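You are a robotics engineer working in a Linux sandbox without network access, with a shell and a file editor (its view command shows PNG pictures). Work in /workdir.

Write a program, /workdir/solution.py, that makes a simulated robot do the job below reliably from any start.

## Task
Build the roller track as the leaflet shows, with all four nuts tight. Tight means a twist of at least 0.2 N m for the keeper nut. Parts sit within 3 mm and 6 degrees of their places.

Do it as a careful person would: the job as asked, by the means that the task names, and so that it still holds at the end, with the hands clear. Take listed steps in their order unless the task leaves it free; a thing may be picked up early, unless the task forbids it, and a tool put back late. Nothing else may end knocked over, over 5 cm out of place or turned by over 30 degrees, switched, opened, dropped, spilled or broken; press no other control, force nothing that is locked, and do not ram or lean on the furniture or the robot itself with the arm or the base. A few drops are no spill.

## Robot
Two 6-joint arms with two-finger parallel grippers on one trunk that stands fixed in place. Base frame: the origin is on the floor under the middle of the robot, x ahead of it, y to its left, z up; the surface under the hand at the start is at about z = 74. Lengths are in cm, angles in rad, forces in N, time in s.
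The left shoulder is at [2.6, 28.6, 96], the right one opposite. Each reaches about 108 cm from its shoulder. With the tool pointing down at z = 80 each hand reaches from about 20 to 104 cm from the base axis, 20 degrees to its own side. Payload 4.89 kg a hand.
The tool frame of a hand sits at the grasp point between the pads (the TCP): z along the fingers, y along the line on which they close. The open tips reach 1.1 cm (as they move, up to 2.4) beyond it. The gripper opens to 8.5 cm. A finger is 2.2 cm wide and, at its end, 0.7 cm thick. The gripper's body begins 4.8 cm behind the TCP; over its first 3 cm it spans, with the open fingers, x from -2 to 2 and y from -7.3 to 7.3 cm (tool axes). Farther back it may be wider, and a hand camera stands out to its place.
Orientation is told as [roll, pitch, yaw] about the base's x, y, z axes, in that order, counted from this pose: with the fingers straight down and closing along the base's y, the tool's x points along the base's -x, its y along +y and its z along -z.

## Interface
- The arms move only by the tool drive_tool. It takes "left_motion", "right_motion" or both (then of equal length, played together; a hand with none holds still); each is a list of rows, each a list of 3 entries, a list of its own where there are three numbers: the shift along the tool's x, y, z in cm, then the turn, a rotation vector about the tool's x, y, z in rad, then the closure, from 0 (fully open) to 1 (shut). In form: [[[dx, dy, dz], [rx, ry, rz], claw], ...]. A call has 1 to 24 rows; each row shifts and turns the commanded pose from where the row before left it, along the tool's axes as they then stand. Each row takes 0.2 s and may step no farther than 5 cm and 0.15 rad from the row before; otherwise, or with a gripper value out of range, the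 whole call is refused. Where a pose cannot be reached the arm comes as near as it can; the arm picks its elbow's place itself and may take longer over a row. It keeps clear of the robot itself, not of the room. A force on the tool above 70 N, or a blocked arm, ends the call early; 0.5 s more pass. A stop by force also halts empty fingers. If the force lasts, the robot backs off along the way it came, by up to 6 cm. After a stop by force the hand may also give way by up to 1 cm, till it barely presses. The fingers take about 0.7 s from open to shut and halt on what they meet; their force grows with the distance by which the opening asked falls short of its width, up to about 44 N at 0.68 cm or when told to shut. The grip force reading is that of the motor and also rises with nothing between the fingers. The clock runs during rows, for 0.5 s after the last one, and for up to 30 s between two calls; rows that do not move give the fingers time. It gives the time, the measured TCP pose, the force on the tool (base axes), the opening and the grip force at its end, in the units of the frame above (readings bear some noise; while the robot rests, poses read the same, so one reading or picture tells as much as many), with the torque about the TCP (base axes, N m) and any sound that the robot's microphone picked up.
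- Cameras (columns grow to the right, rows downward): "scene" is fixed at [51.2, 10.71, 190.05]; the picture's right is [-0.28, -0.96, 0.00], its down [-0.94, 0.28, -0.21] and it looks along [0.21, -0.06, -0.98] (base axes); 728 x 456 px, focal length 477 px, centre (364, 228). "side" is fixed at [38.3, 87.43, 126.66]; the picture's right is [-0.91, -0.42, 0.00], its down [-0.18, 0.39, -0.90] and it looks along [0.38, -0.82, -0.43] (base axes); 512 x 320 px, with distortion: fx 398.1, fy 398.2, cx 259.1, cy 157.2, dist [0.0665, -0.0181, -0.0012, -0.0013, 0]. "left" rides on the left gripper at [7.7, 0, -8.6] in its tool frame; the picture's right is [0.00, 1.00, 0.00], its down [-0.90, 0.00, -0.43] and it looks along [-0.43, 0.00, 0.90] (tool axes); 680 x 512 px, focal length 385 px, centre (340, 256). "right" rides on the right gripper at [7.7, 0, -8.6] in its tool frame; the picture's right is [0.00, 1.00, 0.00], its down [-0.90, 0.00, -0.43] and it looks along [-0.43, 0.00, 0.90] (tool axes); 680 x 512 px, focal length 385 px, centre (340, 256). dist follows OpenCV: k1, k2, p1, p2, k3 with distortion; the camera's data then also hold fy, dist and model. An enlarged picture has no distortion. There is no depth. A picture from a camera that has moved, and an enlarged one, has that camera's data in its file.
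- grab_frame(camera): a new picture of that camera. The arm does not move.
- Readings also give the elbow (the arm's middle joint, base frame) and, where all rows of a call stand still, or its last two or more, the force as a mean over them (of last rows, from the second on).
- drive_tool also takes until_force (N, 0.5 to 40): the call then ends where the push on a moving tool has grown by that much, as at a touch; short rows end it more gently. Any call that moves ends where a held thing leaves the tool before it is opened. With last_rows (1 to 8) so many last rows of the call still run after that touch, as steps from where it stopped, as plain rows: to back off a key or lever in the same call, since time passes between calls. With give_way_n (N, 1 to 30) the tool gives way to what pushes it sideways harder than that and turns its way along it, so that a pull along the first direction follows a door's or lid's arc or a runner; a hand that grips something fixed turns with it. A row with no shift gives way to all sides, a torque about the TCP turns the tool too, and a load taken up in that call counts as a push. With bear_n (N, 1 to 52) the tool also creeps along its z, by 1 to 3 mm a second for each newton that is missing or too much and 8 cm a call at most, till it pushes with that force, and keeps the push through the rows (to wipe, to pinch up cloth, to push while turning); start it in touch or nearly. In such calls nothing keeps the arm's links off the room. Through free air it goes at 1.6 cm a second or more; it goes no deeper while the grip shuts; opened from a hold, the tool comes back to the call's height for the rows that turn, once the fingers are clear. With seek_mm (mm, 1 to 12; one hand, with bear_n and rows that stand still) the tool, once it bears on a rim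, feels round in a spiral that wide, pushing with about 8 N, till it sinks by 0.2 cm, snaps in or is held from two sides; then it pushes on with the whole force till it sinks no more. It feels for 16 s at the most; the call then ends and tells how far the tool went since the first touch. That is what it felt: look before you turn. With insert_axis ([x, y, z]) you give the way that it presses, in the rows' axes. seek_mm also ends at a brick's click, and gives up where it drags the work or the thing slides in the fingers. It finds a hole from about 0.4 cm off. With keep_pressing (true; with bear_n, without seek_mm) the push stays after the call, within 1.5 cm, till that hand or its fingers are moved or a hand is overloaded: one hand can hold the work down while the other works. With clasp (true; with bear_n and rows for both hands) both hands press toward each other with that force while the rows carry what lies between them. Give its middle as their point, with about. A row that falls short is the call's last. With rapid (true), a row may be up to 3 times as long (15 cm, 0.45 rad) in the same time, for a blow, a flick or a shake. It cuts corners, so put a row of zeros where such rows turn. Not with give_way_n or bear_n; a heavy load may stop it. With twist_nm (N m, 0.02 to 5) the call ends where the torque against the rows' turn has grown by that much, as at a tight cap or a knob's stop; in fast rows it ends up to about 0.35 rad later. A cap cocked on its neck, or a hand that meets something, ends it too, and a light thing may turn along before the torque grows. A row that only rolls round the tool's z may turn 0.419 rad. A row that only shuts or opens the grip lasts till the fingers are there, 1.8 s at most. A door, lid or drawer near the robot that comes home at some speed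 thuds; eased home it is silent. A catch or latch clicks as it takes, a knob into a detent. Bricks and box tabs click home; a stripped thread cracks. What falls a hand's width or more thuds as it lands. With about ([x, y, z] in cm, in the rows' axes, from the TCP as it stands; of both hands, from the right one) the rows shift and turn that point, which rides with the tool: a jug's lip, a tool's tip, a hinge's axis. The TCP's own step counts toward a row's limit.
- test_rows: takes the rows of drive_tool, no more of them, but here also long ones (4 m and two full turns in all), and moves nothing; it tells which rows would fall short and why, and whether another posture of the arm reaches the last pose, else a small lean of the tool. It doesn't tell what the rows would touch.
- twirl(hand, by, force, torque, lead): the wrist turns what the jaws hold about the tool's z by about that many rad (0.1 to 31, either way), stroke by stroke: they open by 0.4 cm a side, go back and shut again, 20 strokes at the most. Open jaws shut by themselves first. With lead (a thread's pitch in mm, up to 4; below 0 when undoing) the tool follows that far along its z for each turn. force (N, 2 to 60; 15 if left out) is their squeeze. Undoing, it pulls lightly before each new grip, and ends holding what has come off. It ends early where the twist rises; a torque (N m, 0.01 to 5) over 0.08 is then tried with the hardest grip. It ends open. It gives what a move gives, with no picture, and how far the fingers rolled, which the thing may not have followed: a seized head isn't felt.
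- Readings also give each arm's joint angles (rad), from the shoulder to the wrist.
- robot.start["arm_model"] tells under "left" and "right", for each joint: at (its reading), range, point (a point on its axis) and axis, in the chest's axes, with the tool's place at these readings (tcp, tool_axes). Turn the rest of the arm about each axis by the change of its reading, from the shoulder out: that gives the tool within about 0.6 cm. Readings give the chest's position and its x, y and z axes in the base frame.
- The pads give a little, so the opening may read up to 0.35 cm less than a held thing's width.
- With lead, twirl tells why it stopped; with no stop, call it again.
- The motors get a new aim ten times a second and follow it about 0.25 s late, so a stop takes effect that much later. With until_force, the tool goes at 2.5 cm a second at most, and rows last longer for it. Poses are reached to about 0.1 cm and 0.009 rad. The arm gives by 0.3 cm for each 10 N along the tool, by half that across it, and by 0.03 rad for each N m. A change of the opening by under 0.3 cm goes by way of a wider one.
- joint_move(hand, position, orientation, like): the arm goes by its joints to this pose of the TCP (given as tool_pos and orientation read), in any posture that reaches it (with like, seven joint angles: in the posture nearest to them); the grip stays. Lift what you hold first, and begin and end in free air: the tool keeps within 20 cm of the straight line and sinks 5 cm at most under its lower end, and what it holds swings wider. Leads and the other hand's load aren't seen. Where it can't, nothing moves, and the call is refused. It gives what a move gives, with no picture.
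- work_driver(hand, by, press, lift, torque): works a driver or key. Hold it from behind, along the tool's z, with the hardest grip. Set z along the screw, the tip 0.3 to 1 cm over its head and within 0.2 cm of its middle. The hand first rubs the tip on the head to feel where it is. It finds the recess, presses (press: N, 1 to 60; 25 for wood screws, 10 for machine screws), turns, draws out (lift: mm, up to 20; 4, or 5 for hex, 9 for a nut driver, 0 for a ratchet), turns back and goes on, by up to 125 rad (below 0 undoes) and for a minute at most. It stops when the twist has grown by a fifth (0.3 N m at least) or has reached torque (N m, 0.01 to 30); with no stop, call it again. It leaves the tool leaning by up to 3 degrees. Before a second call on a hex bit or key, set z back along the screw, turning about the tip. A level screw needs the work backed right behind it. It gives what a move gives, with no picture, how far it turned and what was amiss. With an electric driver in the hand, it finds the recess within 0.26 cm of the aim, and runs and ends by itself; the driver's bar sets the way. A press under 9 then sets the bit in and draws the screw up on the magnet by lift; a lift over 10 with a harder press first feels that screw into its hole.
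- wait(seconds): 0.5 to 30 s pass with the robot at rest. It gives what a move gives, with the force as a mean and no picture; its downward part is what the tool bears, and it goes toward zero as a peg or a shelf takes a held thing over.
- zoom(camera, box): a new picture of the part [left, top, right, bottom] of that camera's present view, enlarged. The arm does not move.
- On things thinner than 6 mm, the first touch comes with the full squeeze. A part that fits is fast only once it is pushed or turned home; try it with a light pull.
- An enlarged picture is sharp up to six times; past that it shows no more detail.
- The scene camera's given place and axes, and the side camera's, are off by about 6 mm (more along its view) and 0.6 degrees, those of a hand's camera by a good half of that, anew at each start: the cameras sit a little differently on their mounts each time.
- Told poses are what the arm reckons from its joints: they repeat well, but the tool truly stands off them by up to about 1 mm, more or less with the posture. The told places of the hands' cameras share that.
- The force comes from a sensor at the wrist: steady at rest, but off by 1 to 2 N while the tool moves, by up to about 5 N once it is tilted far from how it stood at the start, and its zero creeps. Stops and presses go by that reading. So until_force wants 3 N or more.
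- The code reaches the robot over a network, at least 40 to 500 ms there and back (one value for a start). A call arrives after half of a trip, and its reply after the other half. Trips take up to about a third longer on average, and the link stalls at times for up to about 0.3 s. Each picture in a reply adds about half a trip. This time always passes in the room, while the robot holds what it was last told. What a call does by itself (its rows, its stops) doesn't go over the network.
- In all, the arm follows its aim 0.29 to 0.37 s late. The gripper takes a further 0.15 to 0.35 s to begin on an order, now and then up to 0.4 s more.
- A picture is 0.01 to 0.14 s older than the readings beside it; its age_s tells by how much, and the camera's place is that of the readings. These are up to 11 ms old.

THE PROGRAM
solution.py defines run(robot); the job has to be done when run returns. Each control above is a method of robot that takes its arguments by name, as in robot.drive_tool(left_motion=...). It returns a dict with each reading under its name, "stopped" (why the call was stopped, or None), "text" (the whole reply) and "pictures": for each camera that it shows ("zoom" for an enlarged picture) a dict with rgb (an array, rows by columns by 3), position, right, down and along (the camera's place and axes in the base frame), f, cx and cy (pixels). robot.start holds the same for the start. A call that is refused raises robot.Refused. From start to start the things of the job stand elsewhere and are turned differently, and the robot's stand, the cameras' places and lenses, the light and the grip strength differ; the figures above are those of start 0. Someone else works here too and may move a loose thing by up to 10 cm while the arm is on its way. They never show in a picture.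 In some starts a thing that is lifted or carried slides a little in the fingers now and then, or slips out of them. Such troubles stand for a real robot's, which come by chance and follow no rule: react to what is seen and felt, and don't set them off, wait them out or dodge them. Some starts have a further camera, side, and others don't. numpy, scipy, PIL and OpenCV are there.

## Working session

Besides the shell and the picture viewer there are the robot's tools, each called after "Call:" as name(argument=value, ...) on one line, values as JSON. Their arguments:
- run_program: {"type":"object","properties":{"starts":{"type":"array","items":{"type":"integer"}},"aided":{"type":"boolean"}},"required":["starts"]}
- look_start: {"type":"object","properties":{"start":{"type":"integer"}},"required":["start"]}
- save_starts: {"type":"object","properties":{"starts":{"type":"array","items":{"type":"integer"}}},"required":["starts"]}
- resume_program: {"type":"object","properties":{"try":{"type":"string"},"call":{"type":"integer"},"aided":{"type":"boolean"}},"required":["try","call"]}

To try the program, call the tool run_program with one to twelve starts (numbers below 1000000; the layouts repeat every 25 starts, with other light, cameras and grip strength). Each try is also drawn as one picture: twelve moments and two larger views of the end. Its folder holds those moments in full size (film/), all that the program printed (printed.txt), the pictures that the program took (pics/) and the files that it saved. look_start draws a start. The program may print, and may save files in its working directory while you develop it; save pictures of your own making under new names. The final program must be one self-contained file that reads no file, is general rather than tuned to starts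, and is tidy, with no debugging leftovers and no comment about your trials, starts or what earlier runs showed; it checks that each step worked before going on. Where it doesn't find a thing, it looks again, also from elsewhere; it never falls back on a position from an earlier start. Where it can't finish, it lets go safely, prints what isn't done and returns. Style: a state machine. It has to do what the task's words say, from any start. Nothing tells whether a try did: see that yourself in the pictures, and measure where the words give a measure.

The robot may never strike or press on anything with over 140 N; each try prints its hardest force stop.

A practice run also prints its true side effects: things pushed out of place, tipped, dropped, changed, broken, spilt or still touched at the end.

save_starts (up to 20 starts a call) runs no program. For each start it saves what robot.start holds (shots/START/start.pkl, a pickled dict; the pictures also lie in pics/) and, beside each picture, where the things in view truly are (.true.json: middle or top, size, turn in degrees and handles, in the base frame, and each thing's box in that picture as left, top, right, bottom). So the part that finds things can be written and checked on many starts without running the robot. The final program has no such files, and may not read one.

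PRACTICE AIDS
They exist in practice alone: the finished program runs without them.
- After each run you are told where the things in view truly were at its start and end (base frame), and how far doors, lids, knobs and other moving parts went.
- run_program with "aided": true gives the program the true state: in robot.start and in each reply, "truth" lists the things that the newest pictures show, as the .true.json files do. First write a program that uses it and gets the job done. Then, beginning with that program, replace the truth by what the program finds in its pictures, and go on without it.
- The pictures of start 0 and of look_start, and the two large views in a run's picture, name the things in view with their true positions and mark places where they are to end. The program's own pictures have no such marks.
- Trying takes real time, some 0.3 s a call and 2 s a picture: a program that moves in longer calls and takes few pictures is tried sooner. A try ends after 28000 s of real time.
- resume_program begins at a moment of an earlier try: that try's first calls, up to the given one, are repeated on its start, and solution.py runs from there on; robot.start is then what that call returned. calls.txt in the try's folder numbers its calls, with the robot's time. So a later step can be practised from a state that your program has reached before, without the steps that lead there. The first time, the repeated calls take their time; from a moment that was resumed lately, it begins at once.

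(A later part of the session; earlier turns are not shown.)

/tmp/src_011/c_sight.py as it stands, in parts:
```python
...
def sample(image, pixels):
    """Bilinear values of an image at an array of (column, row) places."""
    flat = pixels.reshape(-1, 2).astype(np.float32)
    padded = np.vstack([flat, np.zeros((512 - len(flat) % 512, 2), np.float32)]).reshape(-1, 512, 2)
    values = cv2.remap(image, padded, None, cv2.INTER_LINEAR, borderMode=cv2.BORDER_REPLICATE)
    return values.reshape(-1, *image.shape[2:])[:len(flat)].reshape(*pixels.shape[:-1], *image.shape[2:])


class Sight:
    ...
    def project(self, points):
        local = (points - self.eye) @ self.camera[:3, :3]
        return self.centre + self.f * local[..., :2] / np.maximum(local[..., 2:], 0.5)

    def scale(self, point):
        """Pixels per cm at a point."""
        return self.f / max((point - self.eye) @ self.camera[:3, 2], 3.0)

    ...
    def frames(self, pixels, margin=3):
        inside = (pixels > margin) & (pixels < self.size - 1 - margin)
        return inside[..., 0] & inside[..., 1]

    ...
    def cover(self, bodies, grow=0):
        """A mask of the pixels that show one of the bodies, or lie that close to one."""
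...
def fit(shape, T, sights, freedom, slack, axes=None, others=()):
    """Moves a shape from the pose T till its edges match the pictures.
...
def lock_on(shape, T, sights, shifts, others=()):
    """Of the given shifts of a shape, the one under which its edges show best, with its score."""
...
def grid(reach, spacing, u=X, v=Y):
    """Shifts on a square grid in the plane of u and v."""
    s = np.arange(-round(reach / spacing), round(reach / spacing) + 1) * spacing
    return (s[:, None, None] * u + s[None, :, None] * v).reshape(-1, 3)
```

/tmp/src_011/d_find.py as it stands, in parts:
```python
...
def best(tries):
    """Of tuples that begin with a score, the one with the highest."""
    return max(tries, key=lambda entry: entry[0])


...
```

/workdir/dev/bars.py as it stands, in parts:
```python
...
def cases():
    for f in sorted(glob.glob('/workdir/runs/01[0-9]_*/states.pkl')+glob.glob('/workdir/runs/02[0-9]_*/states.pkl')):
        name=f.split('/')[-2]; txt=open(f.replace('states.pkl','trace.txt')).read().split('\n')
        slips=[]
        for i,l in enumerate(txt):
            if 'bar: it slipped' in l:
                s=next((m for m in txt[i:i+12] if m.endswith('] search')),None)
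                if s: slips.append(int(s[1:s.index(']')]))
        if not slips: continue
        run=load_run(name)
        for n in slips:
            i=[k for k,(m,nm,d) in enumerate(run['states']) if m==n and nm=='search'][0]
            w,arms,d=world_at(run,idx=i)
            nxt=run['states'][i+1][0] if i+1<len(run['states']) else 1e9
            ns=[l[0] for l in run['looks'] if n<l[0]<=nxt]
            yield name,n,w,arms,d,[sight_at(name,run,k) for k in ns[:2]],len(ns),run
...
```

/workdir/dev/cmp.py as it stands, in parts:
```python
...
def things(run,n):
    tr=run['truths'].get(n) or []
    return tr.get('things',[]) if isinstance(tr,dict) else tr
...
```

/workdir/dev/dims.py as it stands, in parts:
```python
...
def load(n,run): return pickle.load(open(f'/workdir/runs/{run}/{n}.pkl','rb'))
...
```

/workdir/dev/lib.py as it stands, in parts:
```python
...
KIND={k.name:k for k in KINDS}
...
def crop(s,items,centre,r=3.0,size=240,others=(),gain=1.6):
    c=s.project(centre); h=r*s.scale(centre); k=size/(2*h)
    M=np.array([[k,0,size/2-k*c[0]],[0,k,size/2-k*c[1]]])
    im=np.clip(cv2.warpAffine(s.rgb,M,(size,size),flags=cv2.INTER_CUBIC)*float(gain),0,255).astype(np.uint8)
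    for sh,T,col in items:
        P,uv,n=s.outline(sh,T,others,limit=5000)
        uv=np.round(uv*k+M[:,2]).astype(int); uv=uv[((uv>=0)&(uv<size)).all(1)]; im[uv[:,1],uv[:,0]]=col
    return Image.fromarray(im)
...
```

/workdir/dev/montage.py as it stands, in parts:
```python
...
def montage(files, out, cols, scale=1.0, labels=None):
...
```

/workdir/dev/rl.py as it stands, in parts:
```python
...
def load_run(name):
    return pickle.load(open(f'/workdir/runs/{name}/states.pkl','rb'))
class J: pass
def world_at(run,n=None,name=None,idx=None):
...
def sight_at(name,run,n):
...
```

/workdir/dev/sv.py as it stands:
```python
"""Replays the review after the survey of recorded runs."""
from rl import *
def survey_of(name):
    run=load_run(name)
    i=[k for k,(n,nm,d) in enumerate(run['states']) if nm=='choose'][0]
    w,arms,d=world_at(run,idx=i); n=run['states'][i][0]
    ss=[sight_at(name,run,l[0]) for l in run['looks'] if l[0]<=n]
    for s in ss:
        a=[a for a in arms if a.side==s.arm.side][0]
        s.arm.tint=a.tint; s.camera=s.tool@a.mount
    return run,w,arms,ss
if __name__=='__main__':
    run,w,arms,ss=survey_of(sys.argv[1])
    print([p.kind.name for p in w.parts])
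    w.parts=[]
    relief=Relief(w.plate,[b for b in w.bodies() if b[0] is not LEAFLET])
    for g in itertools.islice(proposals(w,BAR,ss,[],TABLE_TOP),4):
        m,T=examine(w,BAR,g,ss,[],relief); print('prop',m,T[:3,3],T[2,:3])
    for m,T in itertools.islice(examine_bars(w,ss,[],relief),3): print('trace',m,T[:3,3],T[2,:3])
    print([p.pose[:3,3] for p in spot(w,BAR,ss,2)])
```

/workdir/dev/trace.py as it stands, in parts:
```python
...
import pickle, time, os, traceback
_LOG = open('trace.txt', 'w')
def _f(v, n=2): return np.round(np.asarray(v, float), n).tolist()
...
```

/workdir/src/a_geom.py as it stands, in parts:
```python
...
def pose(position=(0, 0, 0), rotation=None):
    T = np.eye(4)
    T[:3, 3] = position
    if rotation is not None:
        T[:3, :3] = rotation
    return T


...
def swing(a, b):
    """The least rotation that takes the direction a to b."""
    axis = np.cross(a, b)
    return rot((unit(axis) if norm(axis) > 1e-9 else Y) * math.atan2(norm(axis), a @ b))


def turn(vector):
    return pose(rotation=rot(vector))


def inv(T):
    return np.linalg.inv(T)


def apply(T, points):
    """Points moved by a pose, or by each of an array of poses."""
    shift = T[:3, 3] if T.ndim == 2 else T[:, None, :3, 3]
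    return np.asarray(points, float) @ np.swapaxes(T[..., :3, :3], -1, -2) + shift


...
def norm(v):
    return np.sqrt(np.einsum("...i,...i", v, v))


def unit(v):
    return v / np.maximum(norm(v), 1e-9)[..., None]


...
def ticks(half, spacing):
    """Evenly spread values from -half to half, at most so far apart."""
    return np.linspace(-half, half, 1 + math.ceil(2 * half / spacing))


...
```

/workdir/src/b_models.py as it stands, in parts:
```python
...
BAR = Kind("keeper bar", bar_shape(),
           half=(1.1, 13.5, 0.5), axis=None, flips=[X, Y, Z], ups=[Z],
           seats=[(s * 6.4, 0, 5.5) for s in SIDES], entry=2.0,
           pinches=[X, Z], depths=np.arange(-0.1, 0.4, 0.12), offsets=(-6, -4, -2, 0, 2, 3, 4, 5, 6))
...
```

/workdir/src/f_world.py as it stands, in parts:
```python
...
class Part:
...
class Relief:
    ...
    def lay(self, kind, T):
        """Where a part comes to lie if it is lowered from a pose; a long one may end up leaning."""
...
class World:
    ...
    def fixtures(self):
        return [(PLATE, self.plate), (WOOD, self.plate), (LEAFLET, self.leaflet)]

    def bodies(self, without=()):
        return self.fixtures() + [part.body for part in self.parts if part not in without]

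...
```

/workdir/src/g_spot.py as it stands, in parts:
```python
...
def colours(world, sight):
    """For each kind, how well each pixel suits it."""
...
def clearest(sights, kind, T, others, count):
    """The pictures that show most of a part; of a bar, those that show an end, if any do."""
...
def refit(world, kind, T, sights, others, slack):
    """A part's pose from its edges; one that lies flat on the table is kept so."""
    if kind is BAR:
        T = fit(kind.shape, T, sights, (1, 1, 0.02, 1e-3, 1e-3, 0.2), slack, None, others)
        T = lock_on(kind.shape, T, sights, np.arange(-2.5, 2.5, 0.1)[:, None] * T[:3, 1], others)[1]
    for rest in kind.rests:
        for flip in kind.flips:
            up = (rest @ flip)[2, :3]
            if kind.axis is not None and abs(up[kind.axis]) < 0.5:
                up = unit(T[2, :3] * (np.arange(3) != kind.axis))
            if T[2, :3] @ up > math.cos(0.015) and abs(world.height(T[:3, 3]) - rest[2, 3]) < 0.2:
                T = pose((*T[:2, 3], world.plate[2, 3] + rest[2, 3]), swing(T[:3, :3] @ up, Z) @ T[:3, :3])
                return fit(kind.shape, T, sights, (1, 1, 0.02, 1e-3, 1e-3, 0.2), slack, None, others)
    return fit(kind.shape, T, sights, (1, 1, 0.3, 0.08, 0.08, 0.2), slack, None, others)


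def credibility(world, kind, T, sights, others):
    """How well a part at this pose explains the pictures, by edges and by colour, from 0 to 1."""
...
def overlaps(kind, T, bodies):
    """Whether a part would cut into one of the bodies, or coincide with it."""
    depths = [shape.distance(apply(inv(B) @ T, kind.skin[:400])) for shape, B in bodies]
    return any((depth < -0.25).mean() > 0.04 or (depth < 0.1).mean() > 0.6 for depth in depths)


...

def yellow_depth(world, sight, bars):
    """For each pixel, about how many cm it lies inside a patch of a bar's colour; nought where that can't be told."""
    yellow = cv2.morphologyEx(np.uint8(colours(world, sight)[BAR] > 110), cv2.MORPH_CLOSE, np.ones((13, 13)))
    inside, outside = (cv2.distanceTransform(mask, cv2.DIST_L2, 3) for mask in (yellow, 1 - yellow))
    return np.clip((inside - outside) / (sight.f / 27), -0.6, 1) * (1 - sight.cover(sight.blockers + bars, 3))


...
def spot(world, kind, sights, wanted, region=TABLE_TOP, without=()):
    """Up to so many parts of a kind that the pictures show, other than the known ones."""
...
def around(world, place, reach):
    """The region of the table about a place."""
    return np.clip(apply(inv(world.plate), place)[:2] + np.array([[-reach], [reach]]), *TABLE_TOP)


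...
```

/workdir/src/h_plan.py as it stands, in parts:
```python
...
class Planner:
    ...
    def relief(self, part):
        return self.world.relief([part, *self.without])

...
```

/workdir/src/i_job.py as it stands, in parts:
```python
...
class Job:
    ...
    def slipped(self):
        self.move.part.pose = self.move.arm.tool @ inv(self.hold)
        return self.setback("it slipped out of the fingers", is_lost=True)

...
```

```bash
cd /workdir/dev; export OPENBLAS_NUM_THREADS=1; python - <<'EOF'
from rl import *
run=load_run('015_start107'); w,arms,d=world_at(run,n=300,name='choose')
c=apply(w.plate,[-21.7,-5.8,1.0]); ims=[];lab=[]
for n in (236,240,246,250,252,254,304,306):
    s=sight_at('015_start107',run,n)
    ims.append(crop(s,[],c if n!=236 else apply(w.plate,[-9.7,-18.8,0.8]),r=5,size=300,gain=1.2)); lab.append(str(n))
montage(ims,'m1.png',4,1,lab)
EOF
```

```text
(no output)
```

View /workdir/dev/m1.png

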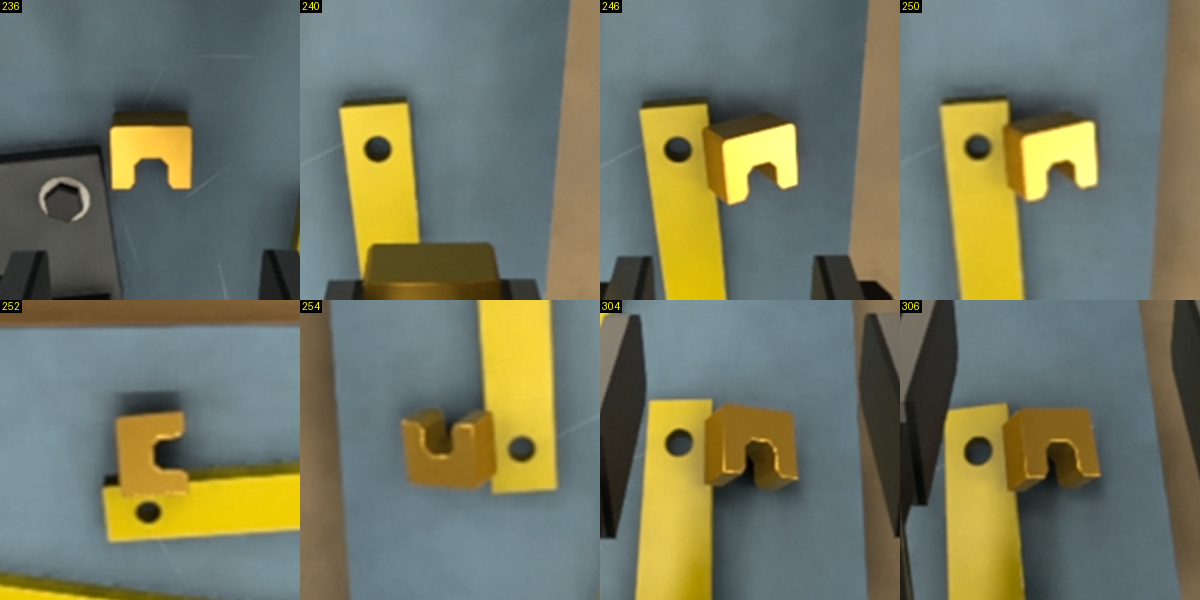

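```bash
cd /workdir/dev; export OPENBLAS_NUM_THREADS=1; cat > sl.py <<'EOF'
from rl import *
rows=[]
for f in sorted(glob.glob('/workdir/runs/0[01][0-9]_*/states.pkl')):
    name=f.split('/')[-2]
    if name<'009': continue
    txt=open(f.replace('states.pkl','trace.txt')).read().split('\n'); run=None
    for i,l in enumerate(txt):
        if 'it slipped' not in l: continue
        s=next((m for m in txt[i:i+14] if m.endswith('] search')),None)
        if not s: continue
        n=int(s[1:s.index(']')]); run=run or load_run(name); kn=l.split(' ',2)[2].split(':')[0]
        j=[k for k,(m,nm,d) in enumerate(run['states']) if m==n and nm=='search'][0]
        d=run['states'][j][2]
        if 'counts' not in d or j+1>=len(run['states']): continue
        P=inv(d['plate']); hint=apply(P,d['counts'][1]); old=[T for k,T,*_ in d['parts'] if k==kn]
        new=[P@T for k,T,*_ in run['states'][j+1][2]['parts'] if k==kn and min([norm(T[:3,3]-O[:3,3]) for O in old]+[9])>0.6]
        inj='DROP' in txt[i-1]
        rows.append((kn.split()[1][:4],'inj' if inj else 'real',name[:3]+name[9:],hint.round().astype(int).tolist(),[(round(norm((T[:3,3]-hint)[:2])),round(T[2,3],1),(T[2,:3]*10).round().astype(int).tolist()) for T in new]))
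for r in sorted(rows): print(*[str(x).replace(' ','') for x in r])
EOF
timeout 500 python sl.py | awk '{printf "%-62s", $0; if (NR%2==0) print ""}'
```

```text
bar real 00925 [-2,-7,11] [(9,np.float64(3.9),[0,-2,10])]     bar real 00927 [-6,0,6] [(0,np.float64(6.1),[0,0,10])]        
bar real 00927 [-6,0,9] [(0,np.float64(6.0),[0,0,10])]        bar real 00927 [-6,0,10] [(0,np.float64(6.0),[0,0,10])]       
bar real 00927 [-6,0,10] [(0,np.float64(6.1),[0,0,10])]       bar real 00927 [-6,0,10] [(0,np.float64(6.1),[0,0,10])]       
bar real 00927 [-6,0,10] [(0,np.float64(6.1),[0,0,10])]       bar real 00927 [-6,0,10] [(0,np.float64(6.1),[0,0,10])]       
bar real 00927 [-6,0,10] [(0,np.float64(6.2),[0,0,10])]       bar real 00927 [-6,0,10] [(0,np.float64(6.2),[0,0,10])]       
bar real 00927 [-6,0,10] [(0,np.float64(6.2),[0,0,10])]       bar real 00927 [-6,0,10] [(0,np.float64(6.2),[0,0,10])]       
bar real 00927 [-6,0,10] [(0,np.float64(6.2),[0,0,10])]       bar real 00927 [-6,0,10] [(0,np.float64(6.2),[0,0,10])]       
bar real 00927 [-6,0,10] [(0,np.float64(6.2),[0,0,10])]       bar real 00927 [-6,0,10] [(0,np.float64(6.2),[0,0,10])]       
bar real 00927 [-6,0,11] [(0,np.float64(6.0),[0,0,10])]       bar real 00927 [-6,0,11] [(0,np.float64(6.0),[0,0,10])]       
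bar real 00927 [-6,0,11] [(0,np.float64(6.0),[0,0,10])]       bar real 00927 [-6,0,11] [(0,np.float64(6.1),[0,0,10])]       
bar real 00927 [-6,0,11] [(0,np.float64(6.1),[0,0,10])]       bar real 00927 [-6,0,11] [(0,np.float64(6.2),[0,0,10])]       
bar real 00927 [-6,0,11] [(0,np.float64(6.2),[0,0,10])]       bar real 00927 [-6,0,11] [(0,np.float64(6.2),[0,0,10])]       
bar real 00927 [-6,0,11] [(0,np.float64(6.2),[0,0,10])]       bar real 00927 [-6,0,11] [(0,np.float64(6.2),[0,0,10])]       
bar real 00927 [-6,0,11] [(0,np.float64(6.2),[0,0,10])]       bar real 00927 [-6,0,11] [(0,np.float64(6.2),[0,0,10])]       
bar real 00927 [-6,0,11] [(0,np.float64(6.2),[0,0,10])]       bar real 00927 [-6,0,11] [(0,np.float64(6.2),[0,0,10])]       
bar real 00927 [-6,0,11] [(0,np.float64(6.2),[0,0,10])]       bar real 00927 [-6,0,11] [(0,np.float64(6.2),[0,0,10])]       
bar real 00928 [-6,0,10] [(0,np.float64(5.5),[0,0,10])]       bar real 00928 [-6,0,10] [(0,np.float64(5.9),[0,0,10])]       
bar real 00928 [-6,0,10] [(0,np.float64(5.9),[0,0,10])]       bar real 00928 [-6,0,10] [(0,np.float64(6.0),[0,0,10])]       
bar real 00928 [-6,0,10] [(0,np.float64(6.0),[0,0,10])]       bar real 00928 [-6,0,10] [(0,np.float64(6.0),[0,0,10])]       
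bar real 00929 [-2,-21,11] [(16,np.float64(0.5),[0,0,10])]    bar real 00936 [-16,3,10] [(4,np.float64(0.5),[0,0,10])]      
bar real 00937 [-7,0,6] [(0,np.float64(5.9),[0,0,10])]        bar real 00937 [-7,0,6] [(0,np.float64(5.9),[0,0,10])]        
bar real 00937 [-7,0,6] [(0,np.float64(6.0),[0,0,10])]        bar real 00937 [-7,0,6] [(0,np.float64(6.1),[0,0,10])]        
bar real 00937 [-7,0,6] [(0,np.float64(6.1),[0,0,10])]        bar real 00937 [-6,0,6] [(0,np.float64(5.9),[0,0,10])]        
bar real 00937 [-6,0,9] [(0,np.float64(5.9),[0,0,10])]        bar real 00937 [-6,0,9] [(0,np.float64(6.0),[0,0,10])]        
bar real 00937 [-6,0,10] [(0,np.float64(5.8),[0,0,10])]       bar real 00937 [-6,0,10] [(0,np.float64(5.9),[0,0,10])]       
bar real 00937 [-6,0,10] [(0,np.float64(5.9),[0,0,10])]       bar real 00937 [-6,0,10] [(0,np.float64(5.9),[0,0,10])]       
bar real 00937 [-6,0,10] [(0,np.float64(5.9),[0,0,10])]       bar real 00937 [-6,0,10] [(0,np.float64(5.9),[0,0,10])]       
bar real 00937 [-6,0,10] [(0,np.float64(6.0),[0,0,10])]       bar real 00937 [-6,0,10] [(0,np.float64(6.0),[0,0,10])]       
bar real 00937 [-6,0,10] [(0,np.float64(6.0),[0,0,10])]       bar real 00937 [-6,0,10] [(0,np.float64(6.0),[0,0,10])]       
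bar real 00937 [-6,0,10] [(0,np.float64(6.0),[0,0,10])]       bar real 00937 [-6,0,10] [(0,np.float64(6.0),[0,0,10])]       
bar real 00937 [-6,0,10] [(0,np.float64(6.1),[0,0,10])]       bar real 00937 [-6,0,10] [(0,np.float64(6.1),[0,0,10])]       
bar real 00937 [-6,0,10] [(0,np.float64(6.1),[0,0,10])]       bar real 00937 [-6,0,10] [(0,np.float64(6.1),[0,0,10])]       
bar real 00937 [-6,0,10] [(0,np.float64(6.1),[0,0,10])]       bar real 00937 [-6,0,10] [(0,np.float64(6.1),[0,0,10])]       
bar real 00937 [-6,0,10] [(0,np.float64(6.1),[0,0,10])]       bar real 00937 [-6,0,10] [(0,np.float64(6.1),[0,0,10])]       
bar real 00937 [-6,0,11] [(0,np.float64(5.9),[0,0,10])]       bar real 00937 [-6,0,11] [(0,np.float64(5.9),[0,0,10])]       
bar real 00937 [-6,0,11] [(0,np.float64(5.9),[0,0,10])]       bar real 00937 [-6,0,11] [(0,np.float64(6.0),[0,0,10])]       
bar real 00937 [-6,0,11] [(0,np.float64(6.0),[0,0,10])]       bar real 00937 [-6,0,11] [(0,np.float64(6.0),[0,0,10])]       
bar real 00937 [-6,0,11] [(0,np.float64(6.1),[0,0,10])]       bar real 00937 [-6,0,11] [(0,np.float64(6.2),[0,0,10])]       
bar real 00939 [3,0,11] [(13,np.float64(4.3),[0,-2,10])]      bar real 01051 [-15,3,10] [(18,np.float64(5.2),[0,4,9])]      
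bar real 01051 [0,1,11] [(4,np.float64(7.0),[0,0,10]),(8,np.float64(3.9),[0,1,10])]bar real 01052 [-12,2,11] [(22,np.float64(1.7),[1,0,10])]     
bar real 01052 [-8,2,10] [(2,np.float64(5.7),[0,-4,9])]       bar real 01052 [-3,1,11] [(11,np.float64(4.3),[0,1,10])]      
bar real 01052 [-3,2,11] [(2,np.float64(6.7),[0,0,10]),(11,np.float64(3.7),[0,1,10])]bar real 01052 [1,6,10] [(6,np.float64(7.2),[0,0,10]),(20,np.float64(0.5),[0,0,10])]
bar real 01052 [2,4,11] [(11,np.float64(4.4),[0,-3,10]),(5,np.float64(5.7),[1,0,10])]bar real 01052 [3,1,12] [(1,np.float64(6.8),[0,0,10]),(13,np.float64(3.1),[0,-2,10])]
bar real 01054 [-6,-1,11] [(1,np.float64(6.8),[1,0,10]),(7,np.float64(7.9),[0,1,10])]bar real 01054 [-5,-1,11] [(2,np.float64(5.8),[0,0,10]),(6,np.float64(6.7),[0,0,10])]
bar real 01054 [1,-1,11] [(7,np.float64(5.9),[0,0,10]),(4,np.float64(6.7),[0,0,10])]bar real 01054 [1,0,11] [(3,np.float64(6.6),[0,0,10])]        
bar real 01055 [-12,0,10] [(2,np.float64(3.7),[0,-2,10])]     bar real 01055 [-11,5,10] [(22,np.float64(0.5),[0,0,10])]     
bar real 01055 [-2,0,11] [(4,np.float64(6.7),[0,0,10])]       bar real 01055 [-1,0,11] [(9,np.float64(3.2),[0,-2,10]),(11,np.float64(0.5),[0,0,10])]
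bar real 01056 [-15,0,1] [(0,np.float64(0.5),[0,0,10])]       bar real 01056 [-11,0,10] [(2,np.float64(3.7),[-2,-2,10])]    
bar real 01056 [-11,0,11] [(1,np.float64(3.7),[-2,-2,10]),(13,np.float64(7.6),[0,-1,10])]bar real 01056 [-11,5,10] []                                  
bar real 01056 [-6,0,11] [(22,np.float64(1.5),[-1,-2,10]),(1,np.float64(6.1),[0,0,10])]bar real 01056 [-6,0,12] [(13,np.float64(4.6),[0,1,10]),(0,np.float64(6.1),[0,0,10])]
bar real 01056 [-2,-2,11] [(5,np.float64(6.7),[0,0,10])]      bar real 01056 [-2,0,11] [(4,np.float64(6.7),[0,0,10]),(11,np.float64(0.5),[0,0,10])]
bar real 01056 [3,1,11] [(9,np.float64(6.1),[0,0,10]),(3,np.float64(6.6),[2,0,10])]bar real 01056 [4,0,10] [(3,np.float64(4.6),[0,2,10]),(11,np.float64(6.2),[0,-1,10])]
bar real 01064 [-11,7,10] [(4,np.float64(0.5),[0,0,10])]      bar real 01064 [-11,8,11] [(19,np.float64(6.3),[0,0,10]),(2,np.float64(3.9),[0,-2,10])]
bar real 01064 [-7,5,10] [(1,np.float64(5.7),[0,-4,9]),(22,np.float64(0.5),[0,0,10])]bar real 01064 [-1,3,10] [(5,np.float64(7.0),[0,0,10]),(11,np.float64(0.5),[0,0,10])]
bar real 01064 [5,-2,11] [(2,np.float64(6.1),[0,0,10])]       bar real 01064 [5,1,11] [(3,np.float64(6.9),[0,0,10]),(2,np.float64(5.9),[0,0,10])]
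bar real 01067 [-9,5,11] [(5,np.float64(5.9),[-1,-1,10])]     bar real 01067 [-6,0,10] [(3,np.float64(0.5),[0,0,10]),(16,np.float64(0.5),[0,0,10])]
bar real 01067 [-6,0,11] [(6,np.float64(6.8),[0,0,10]),(15,np.float64(7.0),[0,0,10])]bar real 01067 [-5,0,12] [(0,np.float64(7.0),[0,0,10])]       
bar real 01067 [-3,0,11] [(3,np.float64(6.9),[-1,0,10])]      bar real 01067 [1,0,10] [(2,np.float64(6.7),[0,0,10]),(6,np.float64(4.6),[0,1,10])]
bar real 01067 [2,0,11] [(3,np.float64(6.5),[2,0,10])]        bar real 01067 [2,0,11] [(4,np.float64(6.9),[0,0,10])]        
bar real 01161 [-13,3,10] [(6,np.float64(0.5),[0,0,10])]      bar real 01161 [-10,11,10] [(5,np.float64(0.5),[0,0,10])]     
bar real 01179 [-12,-3,10] [(6,np.float64(0.5),[0,0,10])]     bar real 01475 [0,-8,10] []                                   
bloc inj 015100 [-21,-18,11] []                               bloc inj 015100 [5,-17,11] [(15,np.float64(1.3),[0,10,0])]    
bloc inj 015101 [-20,-18,10] [(11,np.float64(1.4),[0,1,-10])] bloc inj 015101 [4,-11,11] [(13,np.float64(1.1),[10,2,0])]    
bloc inj 015101 [6,8,11] [(3,np.float64(2.3),[0,10,0])]       bloc inj 015102 [-10,-7,11] [(8,np.float64(1.9),[10,0,0])]    
bloc inj 015102 [6,-8,11] [(9,np.float64(1.9),[10,0,0])]      bloc inj 015102 [6,0,11] [(9,np.float64(1.9),[10,0,0])]       
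bloc inj 015104 [-7,-12,11] [(15,np.float64(1.3),[0,10,0])]   bloc inj 015104 [-6,0,11] [(4,np.float64(4.0),[0,10,0])]      
bloc inj 015104 [-2,-18,11] [(12,np.float64(1.1),[0,0,10])]   bloc inj 015105 [9,-12,11] [(5,np.float64(1.1),[0,0,10])]     
bloc inj 015107 [-6,-30,11] [(7,np.float64(1.1),[0,0,10])]    bloc inj 015107 [-6,8,11] [(6,np.float64(0.8),[10,0,0])]      
bloc inj 015108 [-6,7,11] [(0,np.float64(3.9),[0,0,10])]      bloc inj 015108 [-6,8,11] [(11,np.float64(1.9),[10,1,1])]     
bloc inj 015108 [-2,-23,11] [(4,np.float64(1.1),[0,0,10])]    bloc inj 015111 [-5,6,11] [(5,np.float64(2.0),[0,0,10])]      
bloc inj 015111 [-3,0,11] [(4,np.float64(1.9),[10,0,1])]      bloc inj 015111 [4,-8,11] [(15,np.float64(1.3),[0,10,0])]     
bloc inj 015112 [-6,-8,11] [(0,np.float64(3.9),[0,0,10])]     bloc inj 015116 [-2,-5,10] [(3,np.float64(1.8),[10,0,0])]     
bloc inj 015116 [6,0,11] [(6,np.float64(1.8),[10,0,0])]       bloc inj 015116 [6,0,11] [(6,np.float64(2.1),[0,0,10])]       
bloc real 00929 [-4,-44,11] [(5,np.float64(0.8),[10,0,0])]    bloc real 00929 [2,-27,11] [(3,np.float64(0.8),[10,0,0])]     
bloc real 01056 [-9,-15,11] [(17,np.float64(1.1),[0,0,10])]   bloc real 01064 [-2,-36,11] [(10,np.float64(0.8),[10,0,0])]   
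bloc real 01067 [4,-10,11] [(18,np.float64(0.8),[10,0,0])]    bloc real 01161 [-14,-17,11] [(3,np.float64(1.3),[0,10,0])]   
bloc real 01161 [-3,1,11] [(19,np.float64(1.3),[0,10,0])]     bloc real 01179 [-5,-21,11] [(12,np.float64(0.8),[10,0,0])]   
bloc real 01189 [5,-3,11] [(29,np.float64(0.8),[10,0,0])]     bloc real 015101 [-21,-18,2] [(3,np.float64(0.8),[10,0,0])]   
bloc real 015101 [-19,-18,11] [(6,np.float64(1.1),[0,0,10])]  bloc real 015101 [-11,6,11] [(12,np.float64(2.1),[0,0,-10])]  
bloc real 015101 [5,-2,11] [(35,np.float64(0.8),[10,0,0])]    bloc real 015107 [-23,-18,11] []                              
nut real 00937 [-7,-7,11] [(17,np.float64(0.7),[0,0,10])]     nut real 01189 [-6,-12,11] [(6,np.float64(0.8),[0,0,10])]     
nut real 01189 [10,-20,11] [(5,np.float64(1.3),[10,0,0])]     roll inj 015101 [-7,18,12] [(5,np.float64(1.9),[0,0,10])]     
roll inj 015101 [0,8,12] [(21,np.float64(1.9),[0,0,10])]      roll inj 015101 [7,10,12] [(13,np.float64(1.9),[0,0,10])]     
roll inj 015102 [0,3,12] [(9,np.float64(3.9),[2,0,10])]       roll inj 015102 [0,8,12] [(15,np.float64(2.4),[1,0,10])]      
roll inj 015102 [1,12,12] [(9,np.float64(1.9),[0,0,10])]      roll inj 015104 [0,7,12] [(6,np.float64(4.0),[3,0,10])]       
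roll inj 015104 [8,15,12] [(12,np.float64(1.9),[0,0,10])]     roll inj 015105 [-1,11,12] [(3,np.float64(2.8),[0,0,10])]     
roll inj 015105 [0,8,12] [(10,np.float64(2.8),[0,0,10])]      roll inj 015108 [-12,17,12] [(8,np.float64(1.9),[0,0,10])]    
roll inj 015108 [-10,13,12] [(12,np.float64(1.9),[0,0,10])]   roll inj 015108 [0,-8,12] [(5,np.float64(3.9),[-2,0,10])]     
roll inj 015112 [-2,20,12] [(4,np.float64(2.8),[0,0,10])]     roll inj 015116 [-6,9,12] [(9,np.float64(1.9),[0,0,10])]      
roll real 00925 [0,0,12] [(12,np.float64(4.2),[0,0,10])]      roll real 01050 [-10,11,12] [(5,np.float64(1.9),[0,0,10])]    
roll real 01056 [-16,6,12] [(1,np.float64(1.9),[0,0,10])]     roll real 01064 [0,13,12] [(13,np.float64(2.6),[0,0,10])]     
roll real 01067 [-11,-21,12] [(12,np.float64(1.9),[0,0,10])]  roll real 01069 [-2,19,12] [(12,np.float64(2.3),[-1,0,10])]   
roll real 01161 [8,39,12] [(6,np.float64(1.9),[0,0,10])]      roll real 01182 [-11,37,12] [(11,np.float64(1.4),[10,0,0])]   
roll real 01182 [-9,16,12] [(10,np.float64(1.9),[0,0,10])]    roll real 01189 [0,8,12] [(14,np.float64(1.9),[0,0,10])]      
stop inj 015116 [-18,-15,14] [(0,np.float64(3.8),[0,0,10])]   stop real 01161 [7,-21,13] [(2,np.float64(3.7),[0,0,10])]     
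```

```bash
cd /workdir/dev; export OPENBLAS_NUM_THREADS=1; cat > mk.py <<'EOF'
"""Collects the first three views of each search after a mishap with a small part, with the truth where known."""
from sv import *
from cmp import things
cases=[]
for f in sorted(glob.glob('/workdir/runs/0[12][0-9]_*/states.pkl')):
    name=f.split('/')[-2]; run=load_run(name); S=run['states']; bars=None; seen=[]
    for i,(n,nm,d) in enumerate(S[:-1]):
        if nm!='search' or d['counts'][1] is None or not d['move'] or d['move'][1]=='keeper bar': continue
        kn=d['move'][1]; hint=d['counts'][1]
        ns=[l[0] for l in run['looks'] if n<l[0]<=S[i+1][0]][:3]
        tr={tuple(np.round(t['centre'])):t for m in ns for t in things(run,m) if t['name']==kn}
        parts=[p for p in d['parts'] if not (p[0]==kn and p[2] is None and norm(p[1][:3,3]-hint)<0.1)]
        tr=[t for t in tr.values() if t['centre'][2]>70 and all(norm(p[1][:3,3]-t['centre'])>0.7 for p in parts if p[0]==kn)]
        key=tuple(np.round(tr[0]['centre'],1)) if tr else tuple(np.round(hint))
        if (name>'015' and not tr) or seen.count(key)>=2: continue
        seen.append(key)
        if name.startswith('015'):
            if bars is None:
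                _,w,_,ss=survey_of(name); w.parts=[p for p in w.parts if p.kind is not BAR]; bars=[('keeper bar',p.pose,None,0) for p in spot(w,BAR,ss,2)]
            parts=[p for p in parts if p[0]!='keeper bar']+bars
        cases.append(dict(name=name,idx=i,ns=ns,kind=kn,hint=hint,truth=tr,parts=parts))
pickle.dump(cases,open('cases.pkl','wb')); print(len(cases))
EOF
timeout 550 python mk.py; cat > ts.py <<'EOF'
from rl import *
def each(sel=None):
    runs={}
    for k,c in enumerate(pickle.load(open('cases.pkl','rb'))):
        if sel and k not in sel: continue
        if c['name'] not in runs: runs={c['name']:load_run(c['name'])}
        run=runs[c['name']]; w,arms,d=world_at(run,idx=c['idx']); w.parts=[]
        for nm,T,seat,f in c['parts']:
            p=Part(KIND[nm],T); p.seat=seat; w.parts.append(p)
        yield k,c,w,KIND[c['kind']],[sight_at(c['name'],run,n) for n in c['ns']],arms
if __name__=='__main__':
    sel=[int(a) for a in sys.argv[2:]]; ims=[];lab=[]; lim=float(sys.argv[1])
    for k,c,w,kind,ss,arms in each(sel):
        t0=time.time(); found=spot(w,kind,ss,1,around(w,c['hint'],25)); t=c['truth'][0] if c['truth'] else None
        T=found[0].pose if found else None; m=credibility(w,kind,T,clearest(ss,kind,T,w.bodies(),3),w.bodies()) if found else 0
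        err=norm(T[:3,3]+0.08*Z-t['centre']) if found and t else -1
        tilt=math.degrees(math.acos(np.clip(T[2,2 if kind.axis is None else kind.axis],-1,1))) if found else -1
        if m<lim or err>0.25 or sel:
            print(k,c['name'][:3]+c['name'][9:],kind.name.split()[1][:4],f'm{m:.2f} err{err:.1f} tilt{tilt:.0f}',t and (t['tilt'],np.round(np.array(t['foot_top_z'])-74,1).tolist()),f'{time.time()-t0:.0f}s',flush=True)
            cen=np.array(t['centre']) if t else T[:3,3] if found else None
            if cen is not None:
                for s in clearest(ss,kind,pose(cen),w.bodies(),2): ims.append(crop(s,[(kind.shape,T,(255,0,0))] if found else [],cen,r=1.6+kind.half.max(),size=200,others=w.bodies(),gain=1.2)); lab.append(f'{k} {m:.2f}')
    if ims: montage(ims[:48],'m1.png',8,1,lab)
EOF
timeout 500 python ts.py 0.7
```

```text
108
0 01050 roll m0.66 err-1.0 tilt90 None 1s
4 01056 roll m0.00 err-1.0 tilt-1 None 1s
6 01057 bloc m0.00 err-1.0 tilt-1 None 0s
7 01057 bloc m0.00 err-1.0 tilt-1 None 0s
8 01057 bloc m0.00 err-1.0 tilt-1 None 0s
9 01057 bloc m0.00 err-1.0 tilt-1 None 0s
10 01057 bloc m0.00 err-1.0 tilt-1 None 0s
11 01057 bloc m0.00 err-1.0 tilt-1 None 0s
12 01057 bloc m0.00 err-1.0 tilt-1 None 0s
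13 01057 bloc m0.00 err-1.0 tilt-1 None 0s
14 01057 bloc m0.00 err-1.0 tilt-1 None 0s
15 01057 bloc m0.00 err-1.0 tilt-1 None 0s
16 01057 bloc m0.00 err-1.0 tilt-1 None 0s
17 01057 bloc m0.00 err-1.0 tilt-1 None 0s
20 01067 bloc m0.69 err-1.0 tilt90 None 1s
21 01067 roll m0.62 err-1.0 tilt90 None 1s
22 01067 roll m0.00 err-1.0 tilt90 None 1s
23 01067 roll m0.00 err-1.0 tilt-1 None 1s
30 01161 roll m0.67 err-1.0 tilt90 None 1s
31 01161 roll m0.63 err-1.0 tilt90 None 1s
34 01177 roll m0.00 err-1.0 tilt94 None 0s
38 01179 nut m0.00 err-1.0 tilt-1 None 4s
39 01182 roll m0.58 err-1.0 tilt90 None 2s
41 01189 bloc m0.00 err-1.0 tilt-1 None 1s
42 01189 roll m0.52 err-1.0 tilt90 None 2s
52 015101 bloc m0.00 err-1.0 tilt-1 (90, [0.0, 1.6]) 1s
53 015101 bloc m0.66 err0.3 tilt90 (90, [0.0, 2.5]) 1s
55 015101 bloc m0.69 err0.2 tilt175 (90, [0.0, 2.6]) 2s
58 015101 bloc m0.58 err0.3 tilt178 (90, [1.0, 3.6]) 1s
60 015101 roll m0.52 err7.2 tilt73 (34, [-0.8, 4.5]) 1s
61 015101 roll m0.70 err0.1 tilt90 (58, [-0.7, 4.5]) 0s
74 015104 bloc m0.60 err0.7 tilt2 (25, [-0.1, 3.0]) 1s
80 015105 roll m0.66 err0.1 tilt91 (34, [0.2, 5.6]) 1s
84 015107 bloc m0.00 err-1.0 tilt-1 (90, [0.0, 2.6]) 1s
85 015107 bloc m0.00 err-1.0 tilt-1 (90, [0.0, 2.6]) 1s
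88 015108 bloc m0.59 err1.3 tilt93 (0, [2.8, 5.0]) 1s
92 015111 bloc m0.00 err-1.0 tilt-1 (90, [0.0, 2.6]) 2s
93 015111 bloc m0.69 err0.1 tilt180 (0, [0.0, 2.2]) 1s
96 015111 bloc m0.64 err0.6 tilt91 (90, [0.0, 2.6]) 2s
97 015111 bloc m0.62 err0.6 tilt170 (90, [0.0, 2.6]) 1s
98 015111 bloc m0.60 err0.1 tilt179 (156, [2.8, 5.9]) 1s
101 015112 bloc m0.61 err0.9 tilt177 (0, [2.8, 5.0]) 1s
106 015116 roll m0.68 err0.1 tilt90 (13, [-0.4, 4.2]) 1s
```

View /workdir/dev/m1.png

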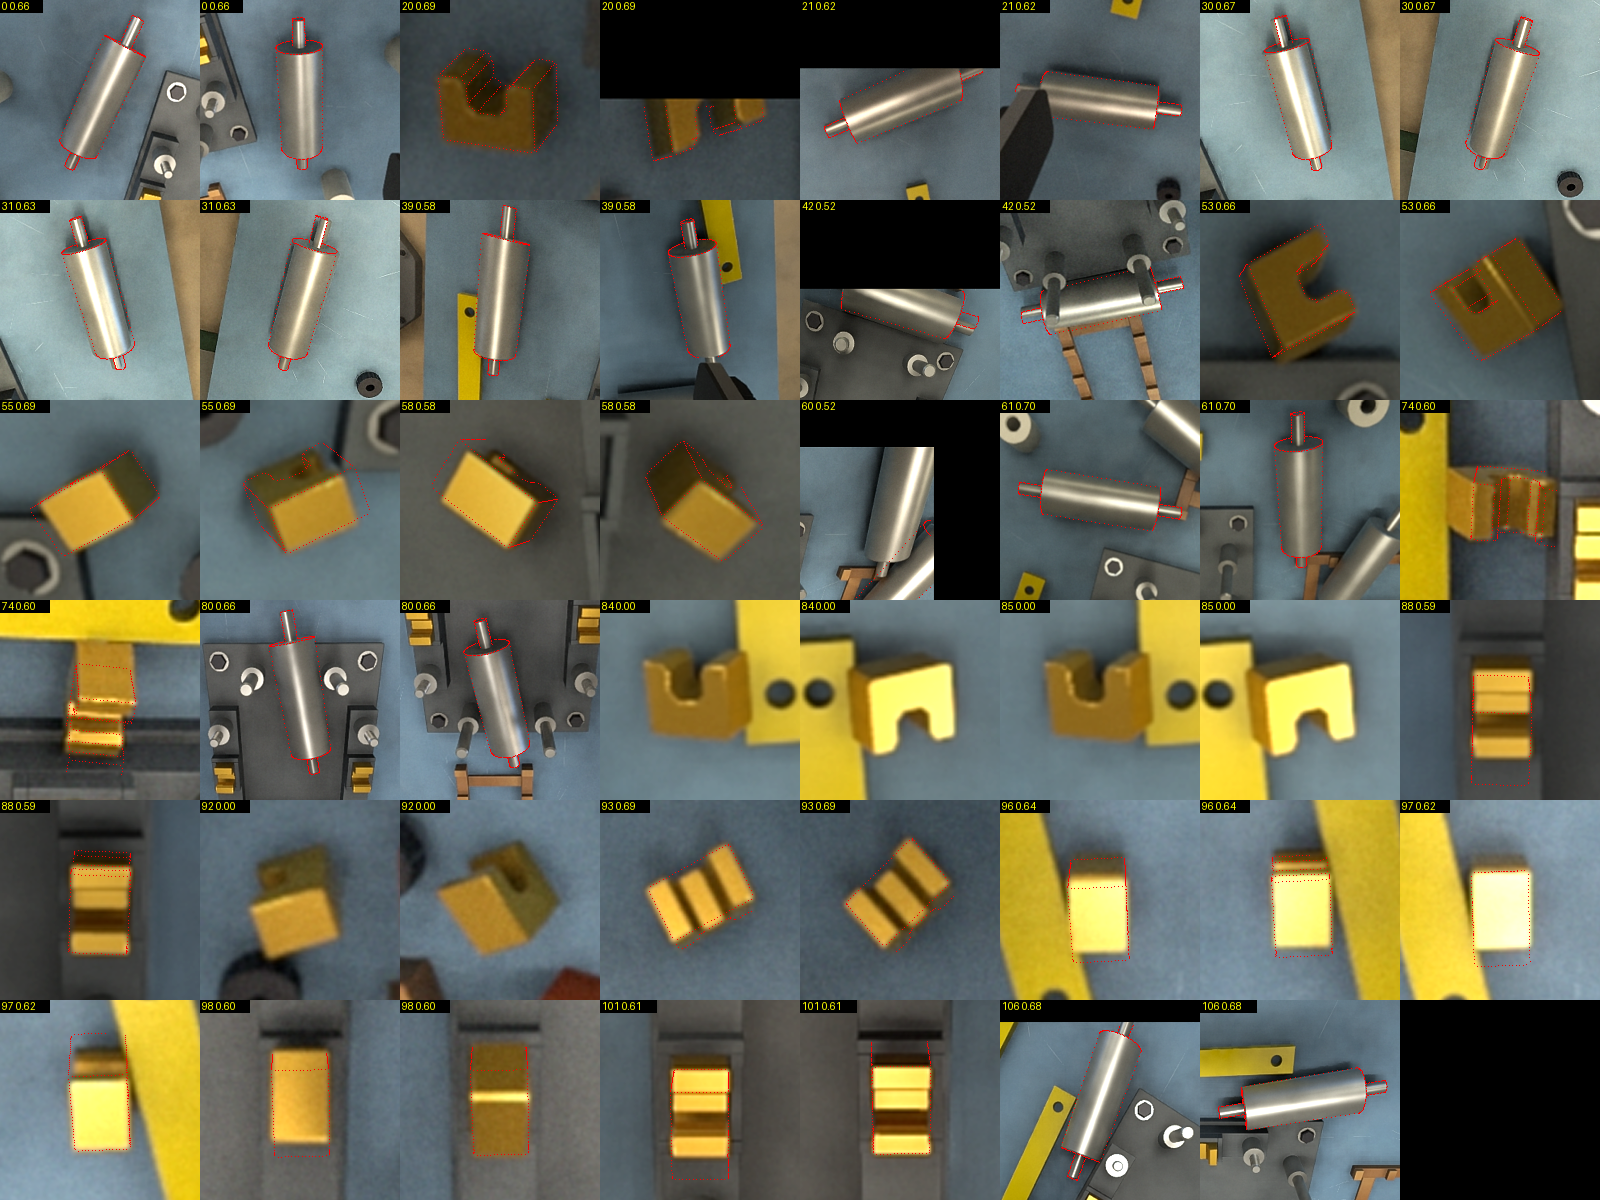

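```bash
cd /workdir; python - <<'EOF'
p='src/g_spot.py'; s=open(p).read()
s=s.replace('''def yellow_depth(''','''def heart(world, kind, place, sights, known):
    """The point above a place on the table at which the pictures show most of a kind's colour."""
    points = (place * (1, 1, 0) + grid(2, 0.2) + (world.plate[2, 3] + np.arange(0.7, 9, 0.2))[:, None, None] * Z)
    points, votes = points.reshape(-1, 3), 0
    for sight in sights:
        free = 1 - sight.cover(sight.blockers + [part.body for part in known])
        suits = cv2.GaussianBlur(np.float32(colours(world, sight)[kind] * free), (0, 0), 0.7 * sight.scale(place))
        votes = votes + sample(suits, sight.project(points)) * sight.frames(sight.project(points))
    return points[np.argmax(votes - 3 * world.height(points))]


def examine_askew(world, kind, place, sights, known, relief):
    """The best pose of a part about a place, however it may lean, with its credibility."""
    rng = np.random.default_rng(0)
    others = world.fixtures() + [part.body for part in known]
    views = clearest(sights, kind, pose(place + 2 * Z), others, 3)
    middle = heart(world, kind, place, views, known)
    shifts = np.array(list(itertools.product(ticks(0.5, 0.25), ticks(0.5, 0.25), ticks(0.7, 0.35))))
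    tries = [pose(middle, np.linalg.qr(rng.normal(size=(3, 3)))[0]) for _ in range(400 if kind.axis is None else 150)]
    tries = [T @ np.diag([1, 1, np.linalg.det(T), 1]) for T in tries]
    for spread in (0.2, 0.12, 0):
        locked = sorted((lock_on(kind.shape, T, views, shifts, others) for T in tries), key=lambda entry: -entry[0])
        tries = [T @ turn(rng.normal(0, spread, 3) * (k > 0)) for _, T in locked[:16] for k in range(6 if spread else 1)]
    fits = [fit(kind.shape, T, views, (1, 1, 1, 0.2, 0.2, 0.2), 0.35, None, others) for T in tries]
    T = best((credibility(world, kind, T, views, others) * (not overlaps(kind, T, others)), T) for T in fits)[1]
    results = [(credibility(world, kind, T, views, others) - 0.05, T)]
    for rest in kind.rests_near(T, 0.15):
        flat = refit(world, kind, relief.lay(kind, rest), views, others, 0.3)
        results.append((credibility(world, kind, flat, views, others), flat))
    return best((merit * (not overlaps(kind, T, others)), T) for merit, T in results)


def yellow_depth(''')
s=s.replace('''    for rest in kind.rests:
        for flip in kind.flips:
            up = (rest @ flip)[2, :3]
            if kind.axis is not None and abs(up[kind.axis]) < 0.5:
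                up = unit(T[2, :3] * (np.arange(3) != kind.axis))
            if T[2, :3] @ up > math.cos(0.015) and abs(world.height(T[:3, 3]) - rest[2, 3]) < 0.2:
                T = pose((*T[:2, 3], world.plate[2, 3] + rest[2, 3]), swing(T[:3, :3] @ up, Z) @ T[:3, :3])
                return fit(kind.shape, T, sights, (1, 1, 0.02, 1e-3, 1e-3, 0.2), slack, None, others)
''','''    for level in kind.rests_near(T, 0.015):
        height = abs(level[2, :3]) @ kind.half if kind.axis is None else kind.rest_height(level)
''') if False else s
open(p,'w').write(s)
EOF
grep -n "rests" src/*.py | cut -c1-150
```

```text
src/b_models.py:68:        self.rests = [pose(abs(up) @ self.half * Z, swing(up, Z)) for up in ups]
src/e_arm.py:45:        self.keep_off = np.zeros((0, 3))  # points along the other arm, where it rests
src/g_spot.py:50:    for rank, rest in enumerate(kind.rests):
src/g_spot.py:86:    for rest in kind.rests:
src/g_spot.py:157:    for rest in kind.rests_near(T, 0.15):
src/h_plan.py:269:        for gap, rest in itertools.product((0.2, 0.6, 1.2), self.kind.rests):
src/h_plan.py:288:            yield Planner(world, arms, part.kind).relay(part, [], part.kind.rests[0])
src/h_plan.py:290:    for rest, part in itertools.product(kind.rests, parts):
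src/h_plan.py:296:            for rest in other.kind.rests + [TOPPLING_BAR] * (other.kind is BAR):
```

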